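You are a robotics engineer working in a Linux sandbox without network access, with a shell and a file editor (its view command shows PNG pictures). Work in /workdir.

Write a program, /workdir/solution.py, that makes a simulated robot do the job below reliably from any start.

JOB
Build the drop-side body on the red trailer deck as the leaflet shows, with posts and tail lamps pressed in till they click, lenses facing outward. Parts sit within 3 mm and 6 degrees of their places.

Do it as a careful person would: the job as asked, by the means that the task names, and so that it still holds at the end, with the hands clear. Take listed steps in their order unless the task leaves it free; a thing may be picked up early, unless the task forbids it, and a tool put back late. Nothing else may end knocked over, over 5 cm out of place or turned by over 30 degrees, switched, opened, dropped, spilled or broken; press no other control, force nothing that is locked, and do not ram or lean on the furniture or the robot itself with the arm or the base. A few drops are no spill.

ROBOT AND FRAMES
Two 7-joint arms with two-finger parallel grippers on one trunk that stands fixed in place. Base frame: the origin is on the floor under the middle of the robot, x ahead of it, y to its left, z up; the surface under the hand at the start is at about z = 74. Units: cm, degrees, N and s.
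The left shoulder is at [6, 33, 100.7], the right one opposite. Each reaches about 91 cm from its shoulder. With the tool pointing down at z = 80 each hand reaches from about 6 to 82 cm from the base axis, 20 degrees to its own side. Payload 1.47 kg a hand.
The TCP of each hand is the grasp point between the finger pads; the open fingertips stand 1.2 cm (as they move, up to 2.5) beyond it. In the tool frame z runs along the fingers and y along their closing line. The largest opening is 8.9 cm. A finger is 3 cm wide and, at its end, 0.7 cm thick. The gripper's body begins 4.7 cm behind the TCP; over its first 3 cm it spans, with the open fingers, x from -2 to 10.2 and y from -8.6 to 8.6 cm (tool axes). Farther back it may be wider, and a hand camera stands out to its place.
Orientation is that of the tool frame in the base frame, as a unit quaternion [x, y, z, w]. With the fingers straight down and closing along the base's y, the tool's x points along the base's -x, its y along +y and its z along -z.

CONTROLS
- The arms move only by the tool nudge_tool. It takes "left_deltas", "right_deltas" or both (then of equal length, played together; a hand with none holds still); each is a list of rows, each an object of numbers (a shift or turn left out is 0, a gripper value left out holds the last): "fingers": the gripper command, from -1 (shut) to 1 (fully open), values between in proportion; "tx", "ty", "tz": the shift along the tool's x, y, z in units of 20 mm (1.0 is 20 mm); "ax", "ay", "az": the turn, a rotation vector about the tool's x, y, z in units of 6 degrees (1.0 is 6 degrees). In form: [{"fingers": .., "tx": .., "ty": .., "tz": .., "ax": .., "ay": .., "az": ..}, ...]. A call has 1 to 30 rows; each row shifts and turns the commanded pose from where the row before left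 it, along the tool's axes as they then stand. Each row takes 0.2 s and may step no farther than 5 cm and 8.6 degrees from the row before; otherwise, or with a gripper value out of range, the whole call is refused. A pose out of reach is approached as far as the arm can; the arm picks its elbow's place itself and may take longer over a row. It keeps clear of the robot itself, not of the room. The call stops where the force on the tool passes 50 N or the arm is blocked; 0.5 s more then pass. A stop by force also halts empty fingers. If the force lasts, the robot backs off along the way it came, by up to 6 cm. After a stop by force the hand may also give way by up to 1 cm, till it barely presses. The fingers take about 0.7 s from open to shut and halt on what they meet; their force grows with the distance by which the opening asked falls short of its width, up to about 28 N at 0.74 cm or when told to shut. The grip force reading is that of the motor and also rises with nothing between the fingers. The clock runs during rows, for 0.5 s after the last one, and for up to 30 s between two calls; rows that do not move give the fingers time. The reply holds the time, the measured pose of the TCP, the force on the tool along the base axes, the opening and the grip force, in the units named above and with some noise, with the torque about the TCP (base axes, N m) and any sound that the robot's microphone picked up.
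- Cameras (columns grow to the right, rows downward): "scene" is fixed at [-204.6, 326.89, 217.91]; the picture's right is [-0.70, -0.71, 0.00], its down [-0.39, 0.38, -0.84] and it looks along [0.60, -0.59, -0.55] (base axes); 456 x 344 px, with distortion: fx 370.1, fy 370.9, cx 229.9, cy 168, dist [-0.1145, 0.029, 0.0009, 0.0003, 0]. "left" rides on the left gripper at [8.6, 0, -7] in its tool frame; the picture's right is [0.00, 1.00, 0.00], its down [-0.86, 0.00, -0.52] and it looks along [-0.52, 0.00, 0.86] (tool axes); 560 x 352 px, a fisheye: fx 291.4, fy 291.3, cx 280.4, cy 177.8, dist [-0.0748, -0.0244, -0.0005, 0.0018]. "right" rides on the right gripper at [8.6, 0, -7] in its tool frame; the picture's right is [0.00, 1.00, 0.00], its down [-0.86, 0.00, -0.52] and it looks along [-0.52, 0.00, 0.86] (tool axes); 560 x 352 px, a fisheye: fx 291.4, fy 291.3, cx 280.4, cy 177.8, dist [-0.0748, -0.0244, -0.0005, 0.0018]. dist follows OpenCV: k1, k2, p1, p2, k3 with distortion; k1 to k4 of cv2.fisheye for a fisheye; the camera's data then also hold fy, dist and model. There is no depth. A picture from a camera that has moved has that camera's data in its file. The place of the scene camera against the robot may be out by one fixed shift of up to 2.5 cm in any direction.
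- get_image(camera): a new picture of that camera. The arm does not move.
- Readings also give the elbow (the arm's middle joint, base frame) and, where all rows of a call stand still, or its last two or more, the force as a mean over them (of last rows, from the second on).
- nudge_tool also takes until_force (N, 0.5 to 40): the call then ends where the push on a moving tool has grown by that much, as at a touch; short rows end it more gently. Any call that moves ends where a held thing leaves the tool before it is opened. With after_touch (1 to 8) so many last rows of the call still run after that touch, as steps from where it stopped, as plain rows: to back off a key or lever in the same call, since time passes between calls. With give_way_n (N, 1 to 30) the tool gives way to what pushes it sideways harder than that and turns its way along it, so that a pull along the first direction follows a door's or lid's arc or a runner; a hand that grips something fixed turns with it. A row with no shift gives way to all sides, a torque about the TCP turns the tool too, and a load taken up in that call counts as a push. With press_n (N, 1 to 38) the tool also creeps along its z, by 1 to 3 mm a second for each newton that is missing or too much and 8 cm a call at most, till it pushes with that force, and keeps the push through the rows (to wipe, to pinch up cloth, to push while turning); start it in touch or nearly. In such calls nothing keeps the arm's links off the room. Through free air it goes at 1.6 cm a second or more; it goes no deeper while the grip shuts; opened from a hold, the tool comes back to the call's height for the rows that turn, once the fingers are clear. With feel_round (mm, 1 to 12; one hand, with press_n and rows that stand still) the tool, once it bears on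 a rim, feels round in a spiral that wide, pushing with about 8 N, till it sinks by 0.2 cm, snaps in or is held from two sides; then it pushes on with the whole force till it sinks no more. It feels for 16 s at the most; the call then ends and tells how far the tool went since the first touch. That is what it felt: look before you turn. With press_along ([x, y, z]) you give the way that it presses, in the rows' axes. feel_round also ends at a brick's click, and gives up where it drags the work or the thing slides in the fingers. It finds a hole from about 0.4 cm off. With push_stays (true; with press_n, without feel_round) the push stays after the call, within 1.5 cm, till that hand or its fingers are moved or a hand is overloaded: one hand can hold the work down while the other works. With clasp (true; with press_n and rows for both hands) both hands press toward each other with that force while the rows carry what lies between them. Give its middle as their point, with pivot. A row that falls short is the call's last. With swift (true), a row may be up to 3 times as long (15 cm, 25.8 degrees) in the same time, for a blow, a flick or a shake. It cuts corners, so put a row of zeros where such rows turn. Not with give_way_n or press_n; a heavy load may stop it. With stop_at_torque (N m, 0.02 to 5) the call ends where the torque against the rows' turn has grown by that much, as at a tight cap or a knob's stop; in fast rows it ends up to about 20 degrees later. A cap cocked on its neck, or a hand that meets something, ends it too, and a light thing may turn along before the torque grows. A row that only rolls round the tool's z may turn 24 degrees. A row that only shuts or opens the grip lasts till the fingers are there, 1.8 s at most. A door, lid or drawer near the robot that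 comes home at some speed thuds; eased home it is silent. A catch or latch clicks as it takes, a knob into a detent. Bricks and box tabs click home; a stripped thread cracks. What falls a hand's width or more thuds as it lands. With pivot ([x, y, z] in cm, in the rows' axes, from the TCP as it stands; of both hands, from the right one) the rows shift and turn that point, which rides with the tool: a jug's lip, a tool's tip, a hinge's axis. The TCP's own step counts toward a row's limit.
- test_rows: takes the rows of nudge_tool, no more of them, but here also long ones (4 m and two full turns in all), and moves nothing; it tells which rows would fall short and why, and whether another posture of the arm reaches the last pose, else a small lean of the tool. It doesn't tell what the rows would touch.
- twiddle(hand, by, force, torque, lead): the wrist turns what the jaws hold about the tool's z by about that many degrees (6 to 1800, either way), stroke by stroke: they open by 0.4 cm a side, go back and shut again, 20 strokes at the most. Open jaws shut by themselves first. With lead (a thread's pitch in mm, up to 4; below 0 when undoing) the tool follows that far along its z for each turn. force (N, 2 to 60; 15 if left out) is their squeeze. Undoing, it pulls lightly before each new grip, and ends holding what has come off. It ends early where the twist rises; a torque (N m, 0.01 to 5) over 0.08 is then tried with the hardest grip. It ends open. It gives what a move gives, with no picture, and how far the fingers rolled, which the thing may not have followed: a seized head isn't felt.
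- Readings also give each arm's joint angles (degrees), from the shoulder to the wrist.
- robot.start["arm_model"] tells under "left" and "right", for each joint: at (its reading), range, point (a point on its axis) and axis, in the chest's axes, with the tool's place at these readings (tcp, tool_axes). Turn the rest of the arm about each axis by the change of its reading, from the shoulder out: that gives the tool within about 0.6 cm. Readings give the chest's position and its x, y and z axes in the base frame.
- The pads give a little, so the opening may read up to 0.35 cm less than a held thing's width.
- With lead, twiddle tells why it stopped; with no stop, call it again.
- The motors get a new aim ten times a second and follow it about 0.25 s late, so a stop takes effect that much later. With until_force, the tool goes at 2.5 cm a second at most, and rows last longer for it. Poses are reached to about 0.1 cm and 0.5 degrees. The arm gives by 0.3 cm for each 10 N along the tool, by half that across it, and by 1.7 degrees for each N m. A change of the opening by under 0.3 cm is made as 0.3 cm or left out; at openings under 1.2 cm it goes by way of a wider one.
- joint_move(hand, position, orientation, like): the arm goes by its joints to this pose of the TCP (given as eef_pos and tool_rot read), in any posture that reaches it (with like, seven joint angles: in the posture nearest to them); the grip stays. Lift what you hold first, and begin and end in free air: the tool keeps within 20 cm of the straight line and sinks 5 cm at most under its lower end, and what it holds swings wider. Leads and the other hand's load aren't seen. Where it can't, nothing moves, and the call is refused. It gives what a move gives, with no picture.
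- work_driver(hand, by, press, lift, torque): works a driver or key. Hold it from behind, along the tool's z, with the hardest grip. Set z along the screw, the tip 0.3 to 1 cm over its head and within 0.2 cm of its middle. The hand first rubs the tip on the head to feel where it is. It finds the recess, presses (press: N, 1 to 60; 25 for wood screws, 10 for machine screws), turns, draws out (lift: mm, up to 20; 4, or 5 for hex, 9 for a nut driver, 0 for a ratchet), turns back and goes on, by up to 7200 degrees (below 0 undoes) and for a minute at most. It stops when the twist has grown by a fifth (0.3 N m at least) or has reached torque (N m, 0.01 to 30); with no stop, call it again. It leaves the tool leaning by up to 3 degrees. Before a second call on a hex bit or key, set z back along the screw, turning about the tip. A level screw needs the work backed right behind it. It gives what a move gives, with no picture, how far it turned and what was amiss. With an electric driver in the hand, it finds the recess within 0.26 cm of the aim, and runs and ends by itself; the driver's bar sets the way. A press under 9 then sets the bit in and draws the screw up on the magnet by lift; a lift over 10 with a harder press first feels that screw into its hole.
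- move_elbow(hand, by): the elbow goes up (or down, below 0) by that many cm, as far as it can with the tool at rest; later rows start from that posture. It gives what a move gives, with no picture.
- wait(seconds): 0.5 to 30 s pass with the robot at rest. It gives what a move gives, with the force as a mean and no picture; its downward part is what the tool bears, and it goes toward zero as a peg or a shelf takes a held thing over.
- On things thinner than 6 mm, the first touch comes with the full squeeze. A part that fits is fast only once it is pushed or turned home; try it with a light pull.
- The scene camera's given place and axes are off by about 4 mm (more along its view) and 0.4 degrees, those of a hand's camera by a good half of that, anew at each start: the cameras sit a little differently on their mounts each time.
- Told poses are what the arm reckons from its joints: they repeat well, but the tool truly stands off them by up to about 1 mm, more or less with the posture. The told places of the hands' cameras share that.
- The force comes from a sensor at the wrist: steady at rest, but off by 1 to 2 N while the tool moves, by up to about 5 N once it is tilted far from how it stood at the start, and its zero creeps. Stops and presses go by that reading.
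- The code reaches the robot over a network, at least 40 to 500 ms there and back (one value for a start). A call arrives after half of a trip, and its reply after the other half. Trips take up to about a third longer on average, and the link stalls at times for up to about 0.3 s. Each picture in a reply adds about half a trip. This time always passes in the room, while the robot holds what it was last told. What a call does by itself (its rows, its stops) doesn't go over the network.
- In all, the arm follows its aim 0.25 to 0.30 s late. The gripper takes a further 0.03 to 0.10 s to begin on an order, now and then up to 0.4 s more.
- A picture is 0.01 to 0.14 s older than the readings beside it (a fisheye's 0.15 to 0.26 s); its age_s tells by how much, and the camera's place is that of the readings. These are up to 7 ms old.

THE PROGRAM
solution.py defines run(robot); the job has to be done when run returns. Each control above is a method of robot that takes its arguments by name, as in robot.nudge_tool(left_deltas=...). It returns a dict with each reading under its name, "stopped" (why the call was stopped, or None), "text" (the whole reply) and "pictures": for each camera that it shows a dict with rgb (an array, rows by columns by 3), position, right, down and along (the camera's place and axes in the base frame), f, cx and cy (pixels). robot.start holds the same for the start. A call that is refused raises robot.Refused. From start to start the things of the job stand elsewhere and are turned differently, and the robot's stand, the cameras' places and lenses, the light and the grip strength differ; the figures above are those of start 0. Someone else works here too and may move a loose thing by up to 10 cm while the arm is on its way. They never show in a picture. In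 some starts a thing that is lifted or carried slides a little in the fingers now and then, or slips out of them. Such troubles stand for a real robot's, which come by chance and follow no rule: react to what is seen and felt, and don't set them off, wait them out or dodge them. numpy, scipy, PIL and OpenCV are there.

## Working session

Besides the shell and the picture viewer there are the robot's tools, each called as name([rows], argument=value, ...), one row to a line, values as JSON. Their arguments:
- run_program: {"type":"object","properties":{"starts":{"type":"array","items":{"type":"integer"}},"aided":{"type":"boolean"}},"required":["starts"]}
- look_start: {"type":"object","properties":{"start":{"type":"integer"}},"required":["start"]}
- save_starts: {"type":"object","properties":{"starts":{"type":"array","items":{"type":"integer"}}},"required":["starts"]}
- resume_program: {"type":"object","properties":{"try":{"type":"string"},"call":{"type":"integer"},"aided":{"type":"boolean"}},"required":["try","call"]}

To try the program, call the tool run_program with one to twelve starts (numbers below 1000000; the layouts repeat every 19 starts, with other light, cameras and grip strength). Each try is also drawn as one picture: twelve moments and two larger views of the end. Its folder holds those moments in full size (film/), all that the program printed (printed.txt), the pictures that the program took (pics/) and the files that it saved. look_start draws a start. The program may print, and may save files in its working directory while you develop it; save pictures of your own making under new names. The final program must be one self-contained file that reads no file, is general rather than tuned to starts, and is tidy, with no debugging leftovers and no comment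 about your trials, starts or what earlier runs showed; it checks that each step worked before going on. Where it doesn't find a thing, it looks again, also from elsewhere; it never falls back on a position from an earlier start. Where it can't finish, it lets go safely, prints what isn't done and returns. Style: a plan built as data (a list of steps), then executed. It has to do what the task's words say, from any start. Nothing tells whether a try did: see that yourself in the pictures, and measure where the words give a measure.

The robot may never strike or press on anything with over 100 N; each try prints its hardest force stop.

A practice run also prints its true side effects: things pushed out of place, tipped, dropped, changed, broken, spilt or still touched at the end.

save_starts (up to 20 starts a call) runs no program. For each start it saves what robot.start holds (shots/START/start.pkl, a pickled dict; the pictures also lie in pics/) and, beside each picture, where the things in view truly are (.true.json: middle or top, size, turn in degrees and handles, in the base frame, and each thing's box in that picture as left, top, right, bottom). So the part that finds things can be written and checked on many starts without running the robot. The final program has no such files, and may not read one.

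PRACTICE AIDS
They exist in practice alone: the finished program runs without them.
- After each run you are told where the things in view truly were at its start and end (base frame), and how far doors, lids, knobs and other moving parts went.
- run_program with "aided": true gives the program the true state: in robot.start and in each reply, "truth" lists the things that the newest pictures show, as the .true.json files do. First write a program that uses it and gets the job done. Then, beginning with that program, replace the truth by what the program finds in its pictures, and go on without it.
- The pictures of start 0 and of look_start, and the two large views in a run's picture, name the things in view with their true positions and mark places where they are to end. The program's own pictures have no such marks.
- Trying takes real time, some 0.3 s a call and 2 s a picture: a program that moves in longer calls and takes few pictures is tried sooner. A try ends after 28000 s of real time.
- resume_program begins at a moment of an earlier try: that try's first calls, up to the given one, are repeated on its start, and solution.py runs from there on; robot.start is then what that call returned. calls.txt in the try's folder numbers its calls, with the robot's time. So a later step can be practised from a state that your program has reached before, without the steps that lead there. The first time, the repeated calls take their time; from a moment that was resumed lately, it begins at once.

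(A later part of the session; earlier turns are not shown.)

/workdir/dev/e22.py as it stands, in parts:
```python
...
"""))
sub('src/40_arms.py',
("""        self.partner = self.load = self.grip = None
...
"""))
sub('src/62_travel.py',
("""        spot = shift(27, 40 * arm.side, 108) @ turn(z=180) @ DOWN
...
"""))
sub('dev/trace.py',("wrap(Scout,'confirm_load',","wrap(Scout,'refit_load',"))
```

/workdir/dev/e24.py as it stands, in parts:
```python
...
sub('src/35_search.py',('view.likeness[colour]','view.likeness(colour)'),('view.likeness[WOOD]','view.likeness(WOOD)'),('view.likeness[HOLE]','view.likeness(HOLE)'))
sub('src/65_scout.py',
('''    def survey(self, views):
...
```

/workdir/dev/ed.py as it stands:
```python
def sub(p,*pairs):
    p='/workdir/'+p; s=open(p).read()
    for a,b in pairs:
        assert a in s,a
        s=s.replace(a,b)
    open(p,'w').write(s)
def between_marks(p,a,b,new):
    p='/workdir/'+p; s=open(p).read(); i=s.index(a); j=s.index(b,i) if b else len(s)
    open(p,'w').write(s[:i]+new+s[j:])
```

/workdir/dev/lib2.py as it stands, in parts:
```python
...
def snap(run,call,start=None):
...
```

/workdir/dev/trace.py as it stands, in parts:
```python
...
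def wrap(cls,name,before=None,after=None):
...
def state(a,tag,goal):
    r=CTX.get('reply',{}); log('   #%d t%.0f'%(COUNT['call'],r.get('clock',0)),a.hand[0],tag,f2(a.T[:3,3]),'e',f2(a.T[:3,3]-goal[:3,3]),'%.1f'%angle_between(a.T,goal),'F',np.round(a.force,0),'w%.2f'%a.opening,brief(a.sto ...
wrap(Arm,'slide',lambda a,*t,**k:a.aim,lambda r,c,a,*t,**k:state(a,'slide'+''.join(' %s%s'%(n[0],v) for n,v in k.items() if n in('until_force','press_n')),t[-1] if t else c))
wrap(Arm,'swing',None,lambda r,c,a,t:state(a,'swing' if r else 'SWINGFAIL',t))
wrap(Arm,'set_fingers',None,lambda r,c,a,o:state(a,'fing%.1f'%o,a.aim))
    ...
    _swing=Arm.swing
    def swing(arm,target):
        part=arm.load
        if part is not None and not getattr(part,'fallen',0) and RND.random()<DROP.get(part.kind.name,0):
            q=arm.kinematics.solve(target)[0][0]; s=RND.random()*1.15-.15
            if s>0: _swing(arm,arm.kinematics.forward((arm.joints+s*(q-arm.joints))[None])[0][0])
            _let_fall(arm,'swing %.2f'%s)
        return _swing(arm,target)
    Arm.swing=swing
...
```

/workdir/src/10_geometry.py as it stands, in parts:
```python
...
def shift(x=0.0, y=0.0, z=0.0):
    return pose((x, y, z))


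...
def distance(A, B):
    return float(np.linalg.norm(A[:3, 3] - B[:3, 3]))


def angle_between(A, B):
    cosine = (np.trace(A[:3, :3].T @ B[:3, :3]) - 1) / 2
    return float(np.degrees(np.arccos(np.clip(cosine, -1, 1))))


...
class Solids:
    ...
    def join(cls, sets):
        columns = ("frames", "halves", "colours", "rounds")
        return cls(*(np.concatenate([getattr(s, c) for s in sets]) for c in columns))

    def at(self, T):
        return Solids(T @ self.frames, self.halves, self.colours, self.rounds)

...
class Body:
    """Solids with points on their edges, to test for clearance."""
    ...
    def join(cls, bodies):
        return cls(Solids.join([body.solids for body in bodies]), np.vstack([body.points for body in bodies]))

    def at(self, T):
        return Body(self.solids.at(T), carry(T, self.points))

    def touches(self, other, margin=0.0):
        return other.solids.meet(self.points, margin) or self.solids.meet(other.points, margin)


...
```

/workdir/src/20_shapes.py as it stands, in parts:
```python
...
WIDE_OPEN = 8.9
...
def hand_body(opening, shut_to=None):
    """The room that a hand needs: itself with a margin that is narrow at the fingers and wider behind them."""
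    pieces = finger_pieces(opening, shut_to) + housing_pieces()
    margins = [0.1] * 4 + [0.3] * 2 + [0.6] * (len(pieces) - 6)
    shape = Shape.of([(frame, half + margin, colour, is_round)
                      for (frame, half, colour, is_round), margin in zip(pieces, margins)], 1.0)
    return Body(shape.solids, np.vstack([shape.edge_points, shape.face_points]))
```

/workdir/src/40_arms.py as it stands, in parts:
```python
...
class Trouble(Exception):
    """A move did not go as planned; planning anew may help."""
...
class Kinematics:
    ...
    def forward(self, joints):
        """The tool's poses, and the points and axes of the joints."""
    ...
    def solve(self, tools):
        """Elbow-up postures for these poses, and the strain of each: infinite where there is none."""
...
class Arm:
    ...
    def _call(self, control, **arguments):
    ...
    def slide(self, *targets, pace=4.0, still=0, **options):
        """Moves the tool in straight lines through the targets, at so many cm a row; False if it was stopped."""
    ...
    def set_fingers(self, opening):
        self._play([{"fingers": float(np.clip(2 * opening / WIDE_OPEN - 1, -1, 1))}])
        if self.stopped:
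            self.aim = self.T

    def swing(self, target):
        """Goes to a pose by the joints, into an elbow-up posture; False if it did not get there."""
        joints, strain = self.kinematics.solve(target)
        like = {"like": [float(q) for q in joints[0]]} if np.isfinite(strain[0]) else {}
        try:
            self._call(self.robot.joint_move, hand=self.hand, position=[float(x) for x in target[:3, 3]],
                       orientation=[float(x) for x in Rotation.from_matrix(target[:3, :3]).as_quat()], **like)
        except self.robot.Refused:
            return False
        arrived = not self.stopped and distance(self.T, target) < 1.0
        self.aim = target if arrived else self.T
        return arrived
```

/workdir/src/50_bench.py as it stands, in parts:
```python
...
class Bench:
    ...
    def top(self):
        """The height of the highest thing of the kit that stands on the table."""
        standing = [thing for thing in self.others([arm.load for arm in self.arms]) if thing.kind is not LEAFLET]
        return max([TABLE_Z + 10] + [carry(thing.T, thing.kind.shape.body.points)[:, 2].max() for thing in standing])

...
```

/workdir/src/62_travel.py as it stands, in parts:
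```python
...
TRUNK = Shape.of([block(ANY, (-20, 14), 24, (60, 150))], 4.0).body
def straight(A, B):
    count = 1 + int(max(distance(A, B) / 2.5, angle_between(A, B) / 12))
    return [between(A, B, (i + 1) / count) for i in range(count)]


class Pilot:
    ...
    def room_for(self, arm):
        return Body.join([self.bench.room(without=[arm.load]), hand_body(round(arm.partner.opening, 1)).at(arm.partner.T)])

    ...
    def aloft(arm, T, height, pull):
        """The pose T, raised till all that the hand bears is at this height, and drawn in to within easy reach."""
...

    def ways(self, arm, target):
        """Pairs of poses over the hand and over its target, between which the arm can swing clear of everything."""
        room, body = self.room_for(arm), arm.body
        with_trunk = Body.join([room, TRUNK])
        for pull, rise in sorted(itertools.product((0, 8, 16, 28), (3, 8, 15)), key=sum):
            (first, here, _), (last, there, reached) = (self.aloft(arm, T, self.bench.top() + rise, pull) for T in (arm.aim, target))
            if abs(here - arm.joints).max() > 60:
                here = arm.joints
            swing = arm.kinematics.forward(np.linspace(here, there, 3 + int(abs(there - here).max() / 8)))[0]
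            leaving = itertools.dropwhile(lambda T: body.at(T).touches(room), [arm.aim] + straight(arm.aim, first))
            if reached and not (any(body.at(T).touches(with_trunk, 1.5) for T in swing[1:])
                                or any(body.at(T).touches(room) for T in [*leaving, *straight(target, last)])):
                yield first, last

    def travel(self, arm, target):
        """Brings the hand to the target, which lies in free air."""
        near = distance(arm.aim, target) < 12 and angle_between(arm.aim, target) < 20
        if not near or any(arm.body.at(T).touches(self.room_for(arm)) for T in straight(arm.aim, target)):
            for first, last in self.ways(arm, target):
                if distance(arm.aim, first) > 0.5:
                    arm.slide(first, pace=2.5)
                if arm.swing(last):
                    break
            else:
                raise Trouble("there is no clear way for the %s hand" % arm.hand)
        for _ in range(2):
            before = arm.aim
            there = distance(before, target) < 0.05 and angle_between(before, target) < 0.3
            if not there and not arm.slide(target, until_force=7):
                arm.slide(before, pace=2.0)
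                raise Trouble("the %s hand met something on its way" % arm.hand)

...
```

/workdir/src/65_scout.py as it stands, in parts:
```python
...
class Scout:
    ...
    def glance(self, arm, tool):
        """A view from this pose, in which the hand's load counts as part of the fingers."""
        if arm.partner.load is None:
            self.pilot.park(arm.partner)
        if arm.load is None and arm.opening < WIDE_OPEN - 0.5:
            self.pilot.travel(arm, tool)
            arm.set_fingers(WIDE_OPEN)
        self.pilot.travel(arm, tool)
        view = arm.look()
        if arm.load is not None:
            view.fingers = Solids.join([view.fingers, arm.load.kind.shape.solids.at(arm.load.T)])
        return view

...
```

```bash
cd /workdir && cat src/30_vision.py
```

```text
# ---------------------------------------------------------------- pictures

# For each colour: its log(R/G) and log(B/G), their spreads, and its least and greatest brightness
# against the table's.
PALETTE = {
    WOOD: (0.19, -0.29, 0.07, 0.10, 0.25, 3.0),
    BROWN: (0.36, -0.38, 0.10, 0.13, 0.15, 3.0),
    RED: (1.25, -0.08, 0.35, 0.17, 0.20, 3.0),
    AMBER: (0.50, -1.50, 0.17, 0.55, 0.55, 3.0),
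    YELLOW: (0.22, -1.50, 0.11, 0.55, 0.45, 3.0),
    GREEN: (-0.75, -0.50, 0.30, 0.16, 0.20, 3.0),
    BLUE: (-0.50, 0.58, 0.22, 0.22, 0.20, 3.0),
    GREY: (-0.01, 0.00, 0.06, 0.07, 0.33, 3.0),
    WHITE: (0.02, -0.04, 0.05, 0.07, 0.65, 9.0),
    STEEL: (0.08, -0.07, 0.05, 0.06, 0.45, 9.0),
    BLACK: (0.10, -0.05, 0.25, 0.18, 0.00, 0.40),
}
TABLE_TINT = np.array([1.21, 1.0, 0.75])


def camera_pose(picture):
    axes = np.array([picture["right"], picture["down"], picture["along"]]).T
    return pose(picture["position"], Rotation.from_matrix(axes).as_matrix())


def white_balance(rgb):
    """The gains that give the wooden table, which fills most of the picture, its usual tint."""
    sample = rgb[5:200, 100:460].reshape(-1, 3) + 1.0
    a, b = np.log(sample[:, 0] / sample[:, 1]), np.log(sample[:, 2] / sample[:, 1])
    wood = (np.abs(a - 0.19) < 0.17) & (np.abs(b + 0.29) < 0.17) & (sample[:, 1] > 50)
    return TABLE_TINT / np.exp([np.median(a[wood]), 0, np.median(b[wood])]) if wood.sum() > 3000 else np.ones(3)


def tint_error(seen, expected):
    """How far a tint is off; being still more vivid than a vivid colour hardly counts."""
    error = seen - expected
    return np.where(error * expected > 0, 0.3 * error, error) if abs(expected) > 0.55 else error


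class View:
    """One picture of a hand camera, with the pose of the tool from which it was taken."""

    def __init__(self, hand, picture, tool, mount, balance, opening=8.9):
        self.hand, self.tool, self.mount, self.opening = hand, tool, mount, opening
        self.focal = np.array([picture["f"], picture["fy"]])
        self.centre = np.array([picture["cx"], picture["cy"]])
        self.dist = np.asarray(picture["dist"], float)
        self.image = (picture["rgb"] * balance).astype(np.float32)

    @property
    def camera(self):
        return self.tool @ self.mount

    @cached_property
    def fingers(self):
        return Solids.of(finger_pieces(self.opening)).at(self.tool)

    @cached_property
    def coarse_rays(self):
        height, width = self.image.shape[:2]
        return self.rays(np.stack(np.meshgrid(np.arange(2, width, 4), np.arange(2, height, 4)), axis=-1))

    def render(self, solids):
        """Maps of the range and the colour that these solids and the hand's own fingers would show."""
        ranges, colours, _ = Solids.join([solids, self.fingers]).cast(self.camera[:3, 3], self.coarse_rays.reshape(-1, 3))
        return [cv2.resize(values.reshape(self.coarse_rays.shape[:2]).astype(np.float32), self.image.shape[1::-1],
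                           interpolation=cv2.INTER_NEAREST) for values in (ranges, colours)]

    def shows(self, point):
        ray = point - self.camera[:3, 3]
        return self.pixels(point)[1] and self.fingers.cast(self.camera[:3, 3], unit(ray)[None])[0][0] > np.linalg.norm(ray)

    def _stretch(self, angle):
        return 1 + np.polyval(np.r_[self.dist[::-1], 0], angle * angle)

    def pixels(self, points):
        """Where points of the base frame lie in the picture, and whether they lie well inside it."""
        local = carry(inverse(self.camera), points)
        radius = np.hypot(local[..., 0], local[..., 1]) + 1e-9
        angle = np.arctan2(radius, local[..., 2])
        pixels = self.centre + self.focal * local[..., :2] * (angle * self._stretch(angle) / radius)[..., None]
        height, width = self.image.shape[:2]
        inside = (angle < 1.03) & (pixels > 4).all(axis=-1) & (pixels < (width - 5, height - 5)).all(axis=-1)
        return pixels, inside

    def rays(self, pixels):
        """The unit directions, in the base frame, in which these pixels look."""
        flat = (pixels - self.centre) / self.focal
        bent = np.linalg.norm(flat, axis=-1) + 1e-9
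        angle = bent.copy()
        for _ in range(10):
            angle = bent / self._stretch(angle)
        local = np.concatenate([flat * (np.sin(angle) / bent)[..., None], np.cos(angle)[..., None]], axis=-1)
        return local @ self.camera[:3, :3].T

    def likeness(self, colour):
        """A map of how well each pixel agrees with a colour, from 0 to 1."""
        return self._likenesses[colour] / np.float32(255)

    @cached_property
    def _likenesses(self):
        smooth = cv2.GaussianBlur(self.image, (0, 0), 0.9)
        logs = np.log(smooth + 6)
        a, b = logs[..., 0] - logs[..., 1], logs[..., 2] - logs[..., 1]
        value = smooth.max(axis=2)
        wood = (np.abs(a - 0.19) < 0.1) & (np.abs(b + 0.29) < 0.12) & (value > 45)
        level = float(np.median(value[wood])) if wood.sum() > 2000 else 120.0
        grain = (2.0 / (smooth.mean(axis=2) + 6)) ** 2
        maps = np.empty((ANY + 1,) + a.shape, np.float32)
        for colour, (a0, b0, sa, sb, darkest, brightest) in PALETTE.items():
            off = tint_error(a, a0) ** 2 / (sa * sa + grain) + tint_error(b, b0) ** 2 / (sb * sb + grain)
            lit = np.clip((value / level - darkest) / 0.1 + 1, 0, 1)
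            lit *= np.clip((brightest - value / level) / 0.15 + 1, 0, 1)
            maps[colour] = lit / (1 + (off / 4) ** 2)
        maps[HOLE] = np.clip((0.75 - value / level) / 0.3, 0, 1)
        maps[STEEL] = maps[[STEEL, GREY, WHITE]].max(axis=0)
        maps[ANY] = 0.6
        return np.rint(255 * maps).astype(np.uint8)

    def shades(self, pixels):
        """The logarithm of the brightness at a table of pixels."""
        return np.log(cv2.remap(self.image.sum(axis=2), pixels.astype(np.float32), None, cv2.INTER_LINEAR) + 20)

    def agreement(self, colours, pixels):
        height, width = self.image.shape[:2]
        column = np.clip(np.rint(pixels[..., 0]).astype(int), 0, width - 1)
        row = np.clip(np.rint(pixels[..., 1]).astype(int), 0, height - 1)
        return self._likenesses[colours, row, column] / 255


@dataclass
class Edges:
    """The points of a model's edges that a view should show, with the colours on their two sides."""
    points: np.ndarray
    ways: np.ndarray
    before: np.ndarray
    after: np.ndarray
    weights: np.ndarray


def expected_edges(view, shape, T, others):
    """The edges of a shape at pose T that the view shows clear of other edges."""
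    eye, focal = view.camera[:3, 3], view.focal[0]
    points, ways = carry(T, shape.edge_points), shape.edge_ways @ T[:3, :3].T
    on_axis = shape.edge_radii > 0
    middles, axes, radii = points[on_axis], ways[on_axis], shape.edge_radii[on_axis, None]
    aside = np.cross(middles - eye, axes)
    sine = np.minimum(radii / np.linalg.norm(aside, axis=1, keepdims=True), 1)
    middles, aside = middles + radii * sine * np.cross(unit(aside), axes), unit(aside) * radii * np.sqrt(1 - sine ** 2)
    order = np.r_[np.nonzero(~on_axis)[0], np.tile(np.nonzero(on_axis)[0], 2)]
    points, ways = np.vstack([points[~on_axis], middles + aside, middles - aside]), ways[order]
    steps, sharp = shape.edge_steps[order], shape.edge_radii[order] == 0
    ranges = np.linalg.norm(points - eye, axis=1)
    rays = (points - eye) / ranges[:, None]
    across = np.cross(rays, ways)
    length = focal * steps * np.linalg.norm(across, axis=1) / ranges
    stride = np.maximum(1, (3.0 / (length + 1e-6)).astype(int))
    keep = view.pixels(points)[1] & (np.arange(len(points)) // 4 % stride == 0) & (stride < 12)
    scene = Solids.join([shape.solids.at(T), others])
    keep[keep] = scene.cast(eye, rays[keep])[0] > ranges[keep] - 0.08
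    points, ways, rays, across = points[keep], ways[keep], rays[keep], unit(across[keep])
    sides = [scene.cast(eye, unit(rays + offset / focal * across))[1:] for offset in (-2.6, -0.4, 0.4, 2.6)]
    (c0, n0), (c1, n1), (c2, n2), (c3, n3) = sides
    flat = ((n0 * n1).sum(axis=1) > 0.9) & ((n2 * n3).sum(axis=1) > 0.9)
    crease = sharp[keep] & (c1 == c2) & ((n1 * n2).sum(axis=1) < 0.5) & flat & ~np.isin(c1, (BLACK, HOLE, STEEL, ANY))
    alike = np.isin(c1, (BLACK, HOLE)) & np.isin(c2, (BLACK, HOLE))
    good = (c0 == c1) & (c2 == c3) & ((c1 != c2) | crease) & ~alike
    weights = np.minimum(length * stride, 5.0)[keep] / 5.0 * np.where(crease, 0.4, 1.0)
    back = inverse(T)
    return Edges(carry(back, points[good]), ways[good] @ T[:3, :3], c1[good], c2[good], weights[good])


def match_edges(view, edges, T, reach):
    """Looks across each expected edge for the real one, up to reach pixels off.

    Returns the rays to the edges found, and how much each is to be trusted (0 to 1).
    """
    points, ways = carry(T, edges.points), edges.ways @ T[:3, :3].T
    pixels = view.pixels(points)[0]
    along = unit(view.pixels(points + 0.01 * ways)[0] - pixels)
    across = np.c_[-along[:, 1], along[:, 0]]
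    steps = np.arange(-2 * int(reach) - 6, 2 * int(reach) + 7) / 2
    line = (pixels[:, None] + steps[None, :, None] * across[:, None]).astype(np.float32)
    profile = sum(cv2.remap(view.image, line + (offset * along[:, None]).astype(np.float32), None,
                            cv2.INTER_LINEAR, borderMode=cv2.BORDER_REPLICATE) for offset in (-1.5, 0, 1.5)) / 3
    jump = (profile[:, 8:-4] + profile[:, 9:-3] - profile[:, 4:-8] - profile[:, 3:-9]) / 2
    level = (profile[:, 8:-4] + profile[:, 4:-8]).mean(axis=2) / 2 + 25
    shade = jump.mean(axis=2, keepdims=True)
    strength = np.sqrt(shade[..., 0] ** 2 + ((jump - shade) ** 2).sum(axis=2)) / level
    fits = ((0.15 + view.agreement(edges.before[:, None], line[:, 1:-11]))
            * (0.15 + view.agreement(edges.after[:, None], line[:, 11:-1]))) / 1.3
    peak = np.zeros(strength.shape, bool)
    peak[:, 1:-1] = (strength[:, 1:-1] >= strength[:, :-2]) & (strength[:, 1:-1] > strength[:, 2:])
    worth = peak * fits * np.clip((strength - 0.05) / 0.2, 0, 1)
    best = (worth * np.exp(-0.7 * (steps[6:-6] / reach) ** 2)).argmax(axis=1)
    rows = np.arange(len(best))
    window = profile[rows[:, None], best[:, None] + np.arange(1, 12)]
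    low, high = window[:, :2].mean(axis=1), window[:, -2:].mean(axis=1)
    share = np.einsum("nkc,nc->nk", window[:, 1:-1] - low[:, None], high - low)
    share /= ((high - low) ** 2).sum(axis=1)[:, None] + 1e-6
    offset = steps[6:-6][best] + np.clip(0.5 * (0.5 - share).sum(axis=1), -1, 1)
    return view.rays(pixels + offset[:, None] * across), np.sqrt(worth[rows, best])


def edge_errors(view, edges, T, rays):
    """The misfit of each edge in pixels, and its gradient for a shift of the edge's point."""
    points = carry(T, edges.points)
    offsets = points - view.camera[:3, 3]
    slope = unit(np.cross(rays, edges.ways @ T[:3, :3].T)) * view.focal[0]
    slope /= np.linalg.norm(offsets, axis=1)[:, None]
    return (slope * offsets).sum(axis=1), slope, points


def twist_slopes(frame, slope, points):
    """The gradient of the misfits for a twist of the points in the given frame."""
    slope, arm = slope @ frame[:3, :3], carry(inverse(frame), points)
    return np.c_[slope, np.radians(np.cross(arm, slope))]


@dataclass
class Fit:
    T: np.ndarray
    support: float      # the share of the expected edges that were found in place
    amount: float       # how much edge was expected
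    spread: np.ndarray  # the uncertainty left in each of the six freedoms
    merit: float = 0.0

    def good(self, support=0.45, amount=6.0):
        return self.support >= support and self.amount >= amount


def fit_shape(shape, guess, freedom, sights, reaches=(6, 3, 2), pivot=None):
    """Refines the pose of a shape from its edges.

    sights lists (view, other solids).  freedom gives the spread of the guess along and about the
    axes of pivot, a frame that rides with the shape.
    """
    pivot = np.eye(4) if pivot is None else pivot
    freedom, state = np.maximum(np.asarray(freedom, float), 1e-4), np.zeros(6)
    T, normal, found, amount = guess, np.diag(freedom ** -2), 0.0, 0.0
    for reach in reaches:
        matched = []
        for view, others in sights:
            edges = expected_edges(view, shape, T, others)
            if len(edges.points):
                matched.append((view, edges) + match_edges(view, edges, T, reach))
        for scale in (0.5 * reach, 0.35 * reach, 0.25 * reach):
            normal, pull, found, amount = np.diag(freedom ** -2), -state / freedom ** 2, 0.0, 0.0
            for view, edges, rays, trust in matched:
                error, slope, points = edge_errors(view, edges, T, rays)
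                slopes = twist_slopes(T @ pivot, slope, points)
                weight = edges.weights * trust / (1 + (error / scale) ** 2) ** 2
                normal += slopes.T @ (slopes * weight[:, None])
                pull -= slopes.T @ (weight * error)
                found += float(edges.weights @ (np.minimum(1.5 * trust, 1) * (np.abs(error) < 1.2)))
                amount += float(edges.weights.sum())
            state = state + np.linalg.solve(normal, pull)
            T = guess @ pivot @ twist(state) @ inverse(pivot)
    return Fit(T, found / max(amount, 1e-6), amount, np.sqrt(np.diag(np.linalg.inv(normal))))
```

```bash
cd /workdir && cat src/35_search.py src/37_calibration.py
```

```text
# ---------------------------------------------------------------- finding things

TABLE = Solids.of([block(WOOD, (15, 115), (-80, 130), (TABLE_Z - 4, TABLE_Z))])
FOREGROUND = block(ANY, (-60, 27), (-80, 130), (TABLE_Z - 4, TABLE_Z + 0.02))
WORK_AREA = np.array([(26.0, -66.0), (100.0, 60.0)])
KIT_WIDTH = 98.0  # the stretch of the table, from its right end on, that holds only this kit
CELL = 0.4
LOOK_ALIKES = {WOOD: (), AMBER: (AMBER, YELLOW, RED), BLACK: (BLACK, HOLE),
               GREY: (GREY, STEEL), STEEL: (GREY, STEEL)}


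class ColourMap:
    """What a set of views shows on level planes, leaving out known things: how well each place agrees with a colour."""

    def __init__(self, views, known, area):
        self.views, self.known = views, known
        self.grid = np.stack(np.meshgrid(*(np.arange(low, high, CELL) for low, high in area.T)), axis=-1)
        self.renders = [view.render(known) for view in views]
        self.planes, self.layers = {}, {}

    def _plane(self, height):
        """For each view: where it shows the places of this plane, and how well."""
        points = np.dstack([self.grid, np.full(self.grid.shape[:2], height)])
        for view, (ranges, colours) in zip(self.views, self.renders):
            pixels, inside = view.pixels(points)
            pixels, span = pixels.astype(np.float32), np.linalg.norm(points - view.camera[:3, 3], axis=2)
            nearest = cv2.erode(np.where(colours == WOOD, np.float32(1e4), ranges), np.ones((5, 5)))
            clear = cv2.remap(nearest, pixels, None, cv2.INTER_NEAREST) > span
            yield pixels, (inside * clear * (40 / span) ** 3).astype(np.float32)

    def layer(self, colour, height, witnesses=1):
        """The map of one colour on one plane, faded where fewer views than witnesses show the place."""
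        height = round(height * 2) / 2
        if (colour, height) not in self.layers:
            if height not in self.planes:
                self.planes = {height: list(self._plane(height))}
            total, weights, count = 0.0, 0.05, 0
            for view, (ranges, colours), (pixels, weight) in zip(self.views, self.renders, self.planes[height]):
                explained = np.isin(colours, (ANY, WHITE) + LOOK_ALIKES.get(colour, (colour,))) & (ranges < 1e3)
                open_pixels = cv2.erode((~explained).astype(np.float32), np.ones((5, 5)))
                weight = weight * cv2.remap(open_pixels, pixels, None, cv2.INTER_NEAREST)
                total = total + weight * cv2.remap(view.likeness(colour), pixels, None, cv2.INTER_LINEAR)
                weights, count = weights + weight, count + (weight > 0).astype(np.uint8)
            self.layers[colour, height] = total / weights, count
        agreement, count = self.layers[colour, height]
        return agreement * np.minimum(count / np.float32(witnesses), 1)


def stencils(shape, rest, colours):
    """For each telling colour, at two heights: where on that plane the shape shows the colour."""
    solids, faces = shape.solids.at(rest), carry(rest, shape.face_points)
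    size = int(np.ceil((np.linalg.norm(faces[:, :2], axis=1).max() + 2.0) / CELL))
    grid = np.stack(np.meshgrid(*[np.arange(-size, size + 1) * CELL] * 2), axis=-1).reshape(-1, 2)
    eyes = [np.array([0, 0, 45.0])] + [carry(turn(z=a), (18, 0, 45)) for a in range(0, 360, 60)]
    for colour in [colour for colour in colours if colour in shape.face_colours] or [BROWN]:
        for height in {round(2 * h) / 2 for h in np.percentile(faces[shape.face_colours == colour, 2], (50, 85))}:
            points = np.c_[grid, np.full(len(grid), height)]
            seen = [solids.cast(eye + rest[:3, 3] * UP, unit(points - eye - rest[:3, 3] * UP))[1] for eye in eyes]
            share = np.mean(np.array(seen) == colour, axis=0).reshape(2 * size + 1, -1).astype(np.float32)
            if share.max() > 0.3:
                inner = share ** 2
                ring = cv2.dilate((share > 0.4 * share.max()).astype(np.float32), np.ones((7, 7))) * (1 - share) ** 3
                yield colour, height, inner.sum(), inner / inner.sum() - 0.8 * ring / ring.sum()


def likely_poses(colour_map, shape, rest, colours, period, count):
    """The most promising poses of a shape that lies as in rest, at any place and heading."""
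    tints, heights, areas, kernels = zip(*stencils(shape, rest, colours))
    layers, size = list(map(colour_map.layer, tints, heights)), len(kernels[0])
    step = min(20.0, np.degrees(1.0 / (CELL * size / 2 - 1.6)))
    found = []
    for yaw in np.linspace(0, period, max(1, int(np.ceil(period / step))), endpoint=False):
        warp = cv2.getRotationMatrix2D((size // 2, size // 2), -yaw, 1)
        scores = [cv2.filter2D(layer, -1, cv2.warpAffine(kernel, warp, (size, size)), borderType=cv2.BORDER_CONSTANT)
                  for layer, kernel in zip(layers, kernels)]
        score = np.exp(np.average(np.log(np.maximum(scores, 0) + 0.05), axis=0, weights=np.sqrt(areas))) - 0.05
        rows, columns = np.nonzero((score >= cv2.dilate(score, np.ones((5, 5)))) & (score > 0.04))
        found += [(score[r, c], yaw, colour_map.grid[r, c]) for r, c in zip(rows, columns)]
    chosen = []
    for score, yaw, place in sorted(found, key=lambda entry: -entry[0])[:3000]:
        nearby = [(np.linalg.norm(place - p), abs((yaw - y + period / 2) % period - period / 2))
                  for _, y, p in chosen if np.linalg.norm(place - p) < 3.0]
        if len(nearby) < 3 and all(gap > 1.5 or turned > 2.5 * step for gap, turned in nearby):
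            chosen.append((score, yaw, place))
        if len(chosen) == count:
            break
    return [(score, shift(*place) @ turn(z=yaw) @ rest) for score, yaw, place in chosen]


def tumbled_poses(colour_map, shape, colours, count=5, swarm=1500):
    """The most promising poses of a shape that may lean in any way: a swarm of poses climbs toward its colours."""
    heights, chance = TABLE_Z + np.arange(-0.5, 22, 0.5), np.random.default_rng(0)
    volume = np.array([[colour_map.layer(colour, height, 2) for colour in colours] for height in heights]) ** 2
    volume = np.concatenate([volume, volume.max(axis=1, keepdims=True)], axis=1).transpose(1, 3, 2, 0)
    origin, cell = np.r_[colour_map.grid[0, 0], heights[0]], np.array([CELL, CELL, 0.5])
    taken = colour_map.known.fill(origin, cell, volume.shape[1:])
    volume[:-1, taken], volume[-1, taken] = -1, 0
    inner = chance.choice(np.nonzero(np.isin(shape.face_colours, colours))[0], 70)
    outer = shape.face_points + shape.face_normals
    points = np.vstack([shape.face_points[inner], chance.choice(outer[shape.solids.gaps(outer).min(axis=0) > 0.9], 50)])
    points -= shape.centre
    tints = [colours.index(colour) for colour in shape.face_colours[inner]] + [-1] * 50
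    weights = np.r_[np.full(70, 1 / 70), np.full(50, -0.7 / 50)]
    levers = np.sqrt((points ** 2).sum(axis=1).mean() - (points ** 2).mean(axis=0))

    def worth(places, turns):
        cells = np.rint((points @ np.swapaxes(turns, 1, 2) + places[:, None] - origin) / cell).astype(int)
        x, y, z = np.clip(cells, 0, np.array(volume.shape[1:]) - 1).T
        return volume[tints, x.T, y.T, z.T] @ weights

    odds = volume[-1].ravel().astype(float) ** 4 + 1e-12
    seeds = np.transpose(np.unravel_index(chance.choice(len(odds), swarm, p=odds / odds.sum()), volume.shape[1:]))
    turns = Rotation.from_quat(chance.normal(size=(swarm, 4))).as_matrix()
    places = origin + seeds * cell - (turns @ chance.choice(points[:70], swarm)[..., None])[..., 0]
    scores = worth(places, turns)
    for stride in np.geomspace(1.2, 0.08, 120):
        steps = stride * chance.normal(size=(swarm, 6)) * (chance.random((swarm, 6)) < 0.6)
        new_places = places + (turns @ steps[:, :3, None])[..., 0]
        new_turns = turns @ Rotation.from_rotvec(steps[:, 3:] / levers).as_matrix()
        new_scores = worth(new_places, new_turns)
        better = new_scores > scores
        places[better], turns[better], scores[better] = new_places[better], new_turns[better], new_scores[better]
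    chosen = []
    for i in np.argsort(-scores)[:300]:
        T = pose(places[i], turns[i]) @ pose(-shape.centre)
        if len(chosen) < count and all(shape.solids.at(other).gaps(carry(T, shape.face_points[inner])).min(axis=0).mean() > 0.2
                                       for other in chosen):
            chosen.append(T)
    return chosen


def colour_agreement(shape, T, sights):
    """How well the faces of a shape show their colours, and how many cm2 of them are in sight."""
    total = area = 0.0
    for view, others in sights:
        points, eye = carry(T, shape.face_points), view.camera[:3, 3]
        pixels, inside = view.pixels(points)
        rays = unit(points - eye)
        facing = -(rays * (shape.face_normals @ T[:3, :3].T)).sum(axis=1)
        keep = inside & (facing > 0.1) & (shape.face_colours != ANY)
        keep &= np.arange(len(keep)) % (1 + keep.sum() // 400) == 0
        met = Solids.join([shape.solids.at(T), others]).cast(eye, rays[keep])[0]
        keep[keep] = met > np.linalg.norm(points[keep] - eye, axis=1) - 0.05
        weights = (facing * shape.face_areas)[keep]
        total += float(weights @ view.agreement(shape.face_colours[keep], pixels[keep]))
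        area += float(weights.sum())
    return total / (area + 1e-6), area


def uprightness(kind, T, sights):
    """Above 0 if a panel's dark markings lie as they should at this pose, below 0 if it is upside down."""
    lines = np.array([(x, 0.3, z + aside) for x in np.linspace(-6, 6, 61) for z in kind.marks for aside in (-0.3, 0, 0.3)])
    contrasts = []
    for view, others in sights:
        eye = view.camera[:3, 3]
        front = T @ BOTH_SIDES[int(carry(inverse(T), eye)[1] < 0)]
        points = np.array([carry(front, lines), carry(front @ UPSIDE_DOWN, lines)])
        (pixels, inside), rays = view.pixels(points), points - eye
        free = others.cast(eye, unit(rays).reshape(-1, 3))[0].reshape(2, -1) > np.linalg.norm(rays, axis=2) - 0.1
        clear = (inside & free & (unit(rays) @ front[:3, 1] < -0.45)).reshape(2, -1, 3).all(axis=(0, 2))
        shades = view.shades(pixels)
        contrasts += list(((shades[0] - shades[1]).reshape(-1, 3) @ (0.5, -1, 0.5))[clear])
    return np.sum(contrasts) / (len(contrasts) + 30)


def cap_offset(T, view, others):
    """How far along the pole its dark end caps lie from where this pose has them; 0 if the view does not tell."""
    offsets, eye, worth = np.arange(-5, 5.01, 0.1), view.camera[:3, 3], 0.0
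    near_side = 0.3 * unit(carry(inverse(T), eye) * (0, 1, 1))
    for end in (-1, 1):
        points = carry(T, (offsets[:, None] + end * np.array([16.7, 17.55, 18.5]))[..., None] * (1, 0, 0) + near_side)
        (pixels, inside), rays = view.pixels(points), points - eye
        free = others.cast(eye, unit(rays).reshape(-1, 3))[0].reshape(-1, 3) > np.linalg.norm(rays, axis=2) - 0.3
        clear = (inside & free & (np.abs(unit(rays) @ T[:3, 0]) < 0.85)).all(axis=1)
        inner, cap, outer = view.shades(pixels).T
        worth += clear * np.maximum(np.minimum(inner, outer) - cap, 0) * view.agreement(STEEL, pixels[:, 0])
    peak = np.maximum(worth - 0.4 * worth.max(), 0) * (np.abs(offsets - offsets[worth.argmax()]) < 1)
    return np.average(offsets, weights=peak) if worth.max() > 0.3 else 0.0


def best_views(views, point, count):
    """The views that show this point largest."""
    def worth(view):
        off_centre = np.linalg.norm((view.pixels(point)[0] - view.centre) / view.focal)
        return (1.3 - off_centre ** 2) / np.linalg.norm(point - view.camera[:3, 3])
    return sorted((view for view in views if view.shows(point)), key=worth, reverse=True)[:count]


def level_pivot(shape, T):
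    """A frame in the middle of the shape whose axes are those of the base."""
    return pose(shape.centre, T[:3, :3].T)


def verify(shape, guess, freedom, views, others, reaches=(7, 4, 2)):
    """Fits the shape near a guess.  The fit's merit tells how well both edges and colours agree."""
    pivot = level_pivot(shape, guess)
    sights = [(view, Solids.join([others, view.fingers])) for view in best_views(views, (guess @ pivot)[:3, 3], 4)]
    fit = fit_shape(shape, guess, freedom, sights, reaches, pivot)
    fit.merit = fit.support * colour_agreement(shape, fit.T, sights)[0] * min(1.0, fit.amount / 8) if sights else 0.0
    return fit


def tumbled_fits(colour_map, shape, colours, hints):
    """Fits of a shape that may lean in any way.  Its colours alone leave open which way round it lies."""
    def fit(T, reaches):
        return verify(shape, T, (0.4, 0.4, 0.4, 8, 8, 8), colour_map.views, colour_map.known, reaches)

    flips = [pose(shape.centre) @ flip @ pose(-shape.centre) for flip in (np.eye(4), turn(x=180), turn(y=180), turn(z=180))]
    rolls = [turn(z=roll) for roll in (30, 60)] if np.ptp(shape.face_points[:, :2], axis=0).max() < 2 else []
    rough = [fit(T @ flip, (5, 3)) for T in tumbled_poses(colour_map, shape, colours) for flip in flips]
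    rough += [fit(T, (5, 3)) for T in hints + [max(rough, key=lambda fit: fit.merit).T @ roll for roll in rolls]]
    fits = [fit(best.T, (4, 3, 2)) for best in sorted(rough, key=lambda fit: -fit.merit)[:4]]
    return [fit for fit in fits if abs(colour_map.known.gaps(carry(fit.T, shape.body.points)).min()) < 0.5]


def search(colour_map, shape, rests, colours, tries=8, tumbled=False):
    """Fits of a shape, best first.  rests lists how it may lie, with the yaw after which that looks the same."""
    fits = []
    for rest, period in rests:
        seeds = likely_poses(colour_map, shape, rest, colours, period, tries)
        fits += [verify(shape, T, (0.6, 0.6, 0.06, 0.3, 0.3, 8), colour_map.views, colour_map.known)
                 for score, T in seeds if score > 0.4 * seeds[0][0]]
    fits = [fit for fit in fits if not colour_map.known.meet(carry(fit.T, shape.face_points) + 0.6 * UP, -0.45)]
    if tumbled:
        hints = [fit.T for fit in sorted(fits, key=lambda fit: -fit.merit)[:2]]
        fits += [replace(fit, merit=0.85 * fit.merit) for fit in tumbled_fits(colour_map, shape, colours, hints)]
    return sorted(fits, key=lambda fit: -fit.merit)


def find_leaflet(views, known):
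    """The leaflet leans on its stand at the back of the table and faces the robot."""
    shape = LEAFLET.shape
    sights = [(view, Solids.join([known, view.fingers])) for view in best_views(views, np.array([86.0, 0.0, 80.0]), 4)]
    guesses = [shift(x, y, TABLE_Z) @ turn(z=yaw)
               for x in range(74, 99, 3) for y in range(-30, 31, 5) for yaw in (-16, -8, 0, 8, 16)]
    face = shape.face_points[shape.face_normals[:, 0] < -0.5][::7]
    strip = np.array([(x, y, 0) for x in (-1.5, -3.0) for y in np.linspace(-21, 21, 15)]
                     + [(x, y, 0) for x in (1.0, 4.0, 7.0) for y in (-25, -23, 23, 25)])

    def share(points, colours):
        seen = [np.maximum(*(view.agreement(colour, pixels[inside]) for colour in colours))
                for view, _ in sights for pixels, inside in [view.pixels(points)]]
        return np.concatenate(seen).sum() / (sum(map(len, seen)) + 10)

    guesses.sort(key=lambda T: -share(carry(T, face), (WHITE, GREY)) * share(carry(T, strip), (WOOD, BROWN)) ** 2)
    best, guesses = Fit(guesses[0], 0.0, 0.0, np.ones(6)), guesses[:6]
    for _ in range(3):
        for guess in guesses:
            level = shift(guess[0, 3], guess[1, 3], TABLE_Z) @ turn(z=heading(guess))
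            fit = verify(shape, level, (2, 3, 0.2, 0.3, 1.5, 5), [view for view, _ in sights], known, (20, 12, 6, 3))
            best = max(best, fit, key=lambda fit: fit.support)
            if best.support > 0.85:
                return best
        guesses = [best.T @ shift(x, y) @ turn(z=yaw) for y in (-4, 4, 0, -8, 8) for x, yaw in ((0, 0), (-3, 0), (2, -10), (2, 10))]
    return best


def table_end(views, known):
    """Where the table ends on the right; a wall stands there."""
    colour_map = ColourMap(views, known, np.array([(35.0, -76.0), (90.0, -46.0)]))
    bare = np.percentile(colour_map.layer(WOOD, TABLE_Z), 75, axis=1) < 0.55
    return colour_map.grid[bare, 0, 1].max(initial=-76.0)


def find_clutter(views, known):
    """The wall, and columns that enclose whatever else stands on the table: all that no view sees past."""
    edge = table_end(views, known)
    cell, levels = 1.5, TABLE_Z + np.arange(0.8, 34, 2.0)
    xs, ys = np.arange(36, 101, cell), np.arange(edge + KIT_WIDTH, 78, cell)
    voxels = np.stack(np.meshgrid(xs, ys, levels, indexing="ij"), axis=-1)
    free, seen = np.zeros(voxels.shape[:3], bool), np.zeros(voxels.shape[:3], int)
    for view in views:
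        ranges, colours = view.render(known)
        wooden = cv2.erode(((view.likeness(WOOD) > 0.4) & (view.likeness(HOLE) < 0.85)).astype(np.uint8), np.ones((3, 3))) > 0
        explained = wooden | (cv2.dilate(((colours != WOOD) & (ranges < 1e3)).astype(np.uint8), np.ones((9, 9))) > 0)
        pixels, inside = view.pixels(voxels)
        column, row = np.rint(pixels[inside]).astype(int).T
        nearest = cv2.erode(ranges, np.ones((9, 9)))[row, column]
        in_front = np.linalg.norm(voxels[inside] - view.camera[:3, 3], axis=1) < nearest + 2.0
        seen[inside] += in_front
        free[inside] |= in_front & explained[row, column] & (nearest < 1e3)
    solid = ~free & (seen[..., :1] > 0)
    for level in (3, 2, 1, 0):
        solid[..., level] |= solid[..., level + 1] & (seen[..., level + 1] > 1)
    filled = np.cumprod(solid, axis=2).sum(axis=2)
    pieces = [block(ANY, (-30, 120), (edge - 20, edge), (TABLE_Z - 4, 200))]
    for y, counts in zip(ys, filled.T):
        for count, run in itertools.groupby(zip(counts, xs), key=lambda entry: entry[0]):
            run = [x for _, x in run]
            if count:
                pieces.append(block(ANY, (run[0] - cell / 2, run[-1] + cell / 2), (y - cell / 2, y + cell / 2),
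                                    (TABLE_Z, levels[count - 1] + 1.0)))
    return pieces


def fingertips_shape():
    """The ends of the fully open fingers, as the hand's own camera sees them."""
    shape = Shape.of([block(BLACK, 1.42, (4.44, 4.64), (-3.5, 1.1), side) for side in BOTH_SIDES]
                     + [block(BLACK, 1.49, (4.64, 5.16), (-3.5, 1.11), side) for side in BOTH_SIDES], 0.1)
    return Shape(shape.solids, shape.edges[shape.edges[:, 2] > -0.3], shape.faces)


def calibrate(T, views):
    """Finds the deck's pose and the true mounts of the cameras together, from views of the deck and the fingertips.

    The views are corrected in place.  Returns the deck's pose and the mount of each hand.
    """
    mounts, tips = {view.hand: view.mount for view in views}, fingertips_shape()
    hands, tools = list(mounts), [view.tool for view in views]
    T = guess = shift(T[0, 3], T[1, 3], TABLE_Z + DECK_HEIGHT) @ turn(z=heading(T))
    freedom = np.r_[1, 1, 0.03, 0.02, 0.02, 2, np.tile([0.2, 0.2, 0.4, 0.25, 0.25, 0.25], len(hands)),
                    np.full(6 * len(views), 0.05)]
    state = np.zeros((1 + len(hands) + len(views), 6))
    slots = [(1 + hands.index(view.hand), 1 + len(hands) + i) for i, view in enumerate(views)]
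    for reach in (12, 8, 5, 3, 2, 2):
        matched = []
        for view, slot in zip(views, slots):
            on_deck = expected_edges(view, DECK.shape, T, Solids.join([TABLE, view.fingers]))
            on_tips = expected_edges(view, tips, view.tool, TABLE)
            for edges, place in ((on_deck, T), (on_tips, view.tool)):
                if len(edges.points):
                    rays, trust = match_edges(view, edges, place, reach)
                    matched.append((view, slot, edges, edges is on_deck, rays @ view.camera[:3, :3], trust))
        for scale in (0.5 * reach, 0.3 * reach):
            normal, pull = np.diag(freedom ** -2), -state.ravel() / freedom ** 2
            for view, (mount, tool), edges, of_deck, rays, trust in matched:
                error, slope, points = edge_errors(view, edges, T if of_deck else view.tool, rays @ view.camera[:3, :3].T)
                slopes = np.zeros((len(error),) + state.shape)
                slopes[:, mount] = -twist_slopes(view.camera, slope, points)
                if of_deck:
                    slopes[:, 0], slopes[:, tool] = twist_slopes(T, slope, points), -twist_slopes(view.tool, slope, points)
                slopes, weight = slopes.reshape(len(error), -1), edges.weights * trust / (1 + (error / scale) ** 2) ** 2
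                normal += slopes.T @ (slopes * weight[:, None])
                pull -= slopes.T @ (weight * error)
            state += np.linalg.solve(normal, pull).reshape(state.shape)
            T = guess @ twist(state[0])
            for view, told, (mount, tool) in zip(views, tools, slots):
                view.mount, view.tool = mounts[view.hand] @ twist(state[mount]), told @ twist(state[tool])
    return T, {view.hand: view.mount for view in views}
```

```bash
cd /workdir/dev && cat > e25.py <<'EOF'
from ed import *
between_marks('src/40_arms.py','    def swing(self, target):',None,'''    def swing(self, target, posture, splits=2):
        """Goes to a pose by the joints, in shorter legs if that is refused; False if it did not get there."""
        try:
            self._call(self.robot.joint_move, hand=self.hand, position=target[:3, 3].tolist(),
                       orientation=Rotation.from_matrix(target[:3, :3]).as_quat().tolist(), like=posture.tolist())
        except self.robot.Refused:
            halfway = (self.joints + posture) / 2
            legs = ((self.kinematics.forward(halfway[None])[0][0], halfway), (target, posture))
            return splits > 0 and all(self.swing(*leg, splits - 1) for leg in legs)
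        arrived = not self.stopped and distance(self.T, target) < 1.0
        self.aim = target if arrived else self.T
        return arrived
''')
between_marks('src/62_travel.py','    def ways(self','        for _ in range(2):','''    def ways(self, arm, target):
        """Poses over the hand and over its target, with the posture there, between which it can swing freely."""
        room, body = self.room_for(arm), arm.body
        with_trunk = Body.join([room, TRUNK])
        for back, pull, rise in sorted(itertools.product((0, 12), (0, 8, 16, 28), (3, 8, 15)), key=sum):
            ends = [self.aloft(arm, T @ shift(z=-back), self.bench.top() + rise, pull) for T in (arm.aim, target)]
            (first, here, _), (last, there, reached) = ends
            if abs(here - arm.joints).max() > 60:
                here = arm.joints
            swing = arm.kinematics.forward(np.linspace(here, there, 3 + int(abs(there - here).max() / 8)))[0]
            leaving = itertools.dropwhile(lambda T: body.at(T).touches(room), [arm.aim] + straight(arm.aim, first))
            if reached and not (any(body.at(T).touches(with_trunk, 1.5) for T in swing[1:])
                                or any(body.at(T).touches(room) for T in [*leaving, *straight(target, last)])):
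                yield first, last, there

    def travel(self, arm, target):
        """Brings the hand to the target, which lies in free air."""
        near = distance(arm.aim, target) < 12 and angle_between(arm.aim, target) < 20
        if not near or any(arm.body.at(T).touches(self.room_for(arm)) for T in straight(arm.aim, target)):
            for first, last, posture in self.ways(arm, target):
                if distance(arm.aim, first) > 0.5:
                    arm.slide(first, pace=2.5)
                if arm.swing(last, posture):
                    break
            else:
                raise Trouble("there is no clear way for the %s hand" % arm.hand)
''')
sub('src/65_scout.py',('''            self.pilot.travel(arm, tool)
            arm.set_fingers(WIDE_OPEN)
''','''            if hand_body(WIDE_OPEN).at(arm.T).touches(self.pilot.room_for(arm), 1.0):
                self.pilot.travel(arm, tool)
            arm.set_fingers(WIDE_OPEN)
'''))
sub('dev/trace.py',("wrap(Arm,'swing',None,lambda r,c,a,t:state(a,'swing' if r else 'SWINGFAIL',t))","wrap(Arm,'swing',None,lambda r,c,a,t,*x:state(a,'swing' if r else 'SWINGFAIL',t))"),
("    def swing(arm,target):","    def swing(arm,target,q,*x):"),
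("            q=arm.kinematics.solve(target)[0][0]; s=RND.random()*1.15-.15","            s=RND.random()*1.15-.15; h=arm.joints+s*(q-arm.joints)"),
("_swing(arm,arm.kinematics.forward((arm.joints+s*(q-arm.joints))[None])[0][0])","_swing(arm,arm.kinematics.forward(h[None])[0][0],h)"),
("        return _swing(arm,target)","        return _swing(arm,target,q,*x)"))
EOF
python e25.py && cat > y47.py <<'EOF'
from lib2 import *
B=snap('028_start60',519); b=B.bench; arm=b.arms[0]; P=B.pilot
arm.opening=8.9
t=time.time()
for f,l,q in P.ways(arm,arm.berth): print(arm.aim[:3,3],f[:3,3],l[:3,3],round(time.time()-t,1))
EOF
OMP_NUM_THREADS=1 python y47.py; cd ..; grep -n "TROUBLE\|FIND\|FOUND\|^TAKE\|^SEAT\|^SWEEP" runs/028_start60/log.txt | tail -50 | cut -c1-170
```

```text
[ 32.64  -3.79 102.85] [ 42.04  19.25 112.68] [ 44.  22. 120.] 0.3
[ 32.64  -3.79 102.85] [ 42.04  19.25 112.68] [ 44.  22. 120.] 0.3
[ 32.64  -3.79 102.85] [ 42.04  19.25 112.68] [ 44.  22. 120.] 0.4
592:TAKE roof bow right lean 0 at [56.03 -42.35 74.94] real 1040
601:SEAT roof bow right lean 0 at [45.39 11.63 83.66] real 1052
602:  TROUBLE the roof bow slipped out of the fingers
605:  FIND AGAIN roof bow
622:  FOUND [60.59 -41.70 75.58] up [0.00 1.00 0.00] NoneType truth None
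624:TAKE roof bow right lean 0 at [57.48 -44.21 75.58] real 1098
635:  TROUBLE the fingers missed the roof bow
637:TAKE roof bow right lean 0 at [57.59 -44.26 75.58] real 1121
647:  TROUBLE the fingers missed the roof bow
649:TAKE roof bow right lean 0 at [57.60 -44.49 75.58] real 1141
657:  TROUBLE the fingers missed the roof bow
659:TAKE roof bow right lean 0 at [57.58 -44.47 75.58] real 1157
663:  TROUBLE the roof bow lies otherwise than it seemed
665:TAKE roof bow right lean 0 at [57.10 -43.87 75.58] real 1166
671:  TROUBLE the roof bow was not where it had been
673:  FIND AGAIN roof bow
692:  FOUND [60.54 -41.56 75.58] up [0.00 1.00 0.00] NoneType truth None
694:TAKE roof bow right lean 0 at [57.14 -43.67 75.58] real 1232
705:  TROUBLE the fingers missed the roof bow
707:TAKE roof bow right lean 0 at [57.08 -43.97 75.58] real 1264
716:  TROUBLE the fingers missed the roof bow
718:TAKE roof bow right lean 0 at [57.01 -43.55 75.58] real 1293
740:TAKE roof bow left lean 48 at [64.26 -2.76 93.45] real 1325
751:SEAT roof bow left lean 0 at [45.39 11.63 83.66] real 1341
775:TAKE ridge pole right lean 20 at [74.50 -10.67 77.40] real 1367
793:SEAT ridge pole right lean 0 at [44.65 -4.29 91.01] real 1384
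807:  TROUBLE there is no clear way for the left hand
809:SEAT ridge pole right lean 0 at [44.86 -4.32 91.08] real 1407
810:  TROUBLE there is no clear way for the left hand
812:SEAT ridge pole right lean 20 at [44.86 -4.32 91.08] real 1407
813:  TROUBLE there is no clear way for the left hand
815:SEAT ridge pole right lean 20 at [44.86 -4.32 91.08] real 1408
816:  TROUBLE there is no clear way for the left hand
818:SEAT ridge pole right lean 20 at [44.86 -4.32 91.08] real 1409
819:  TROUBLE there is no clear way for the left hand
821:SEAT ridge pole right lean 20 at [44.86 -4.32 91.08] real 1409
822:  TROUBLE there is no clear way for the left hand
824:SEAT ridge pole right lean 40 at [44.86 -4.32 91.08] real 1410
825:  TROUBLE there is no clear way for the left hand
827:SEAT ridge pole right lean 40 at [44.86 -4.32 91.08] real 1410
828:  TROUBLE there is no clear way for the left hand
830:SEAT ridge pole right lean 40 at [44.86 -4.32 91.08] real 1411
831:  TROUBLE there is no clear way for the left hand
833:SEAT ridge pole right lean 0 at [44.86 -4.32 91.08] real 1412
834:  TROUBLE there is no clear way for the left hand
836:SEAT ridge pole right lean 0 at [44.86 -4.32 91.08] real 1412
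837:  TROUBLE there is no clear way for the left hand
839:SEAT ridge pole right lean 20 at [44.86 -4.32 91.08] real 1413
840:  TROUBLE there is no clear way for the left hand
841:  TROUBLE there is no clear way for the left hand
```

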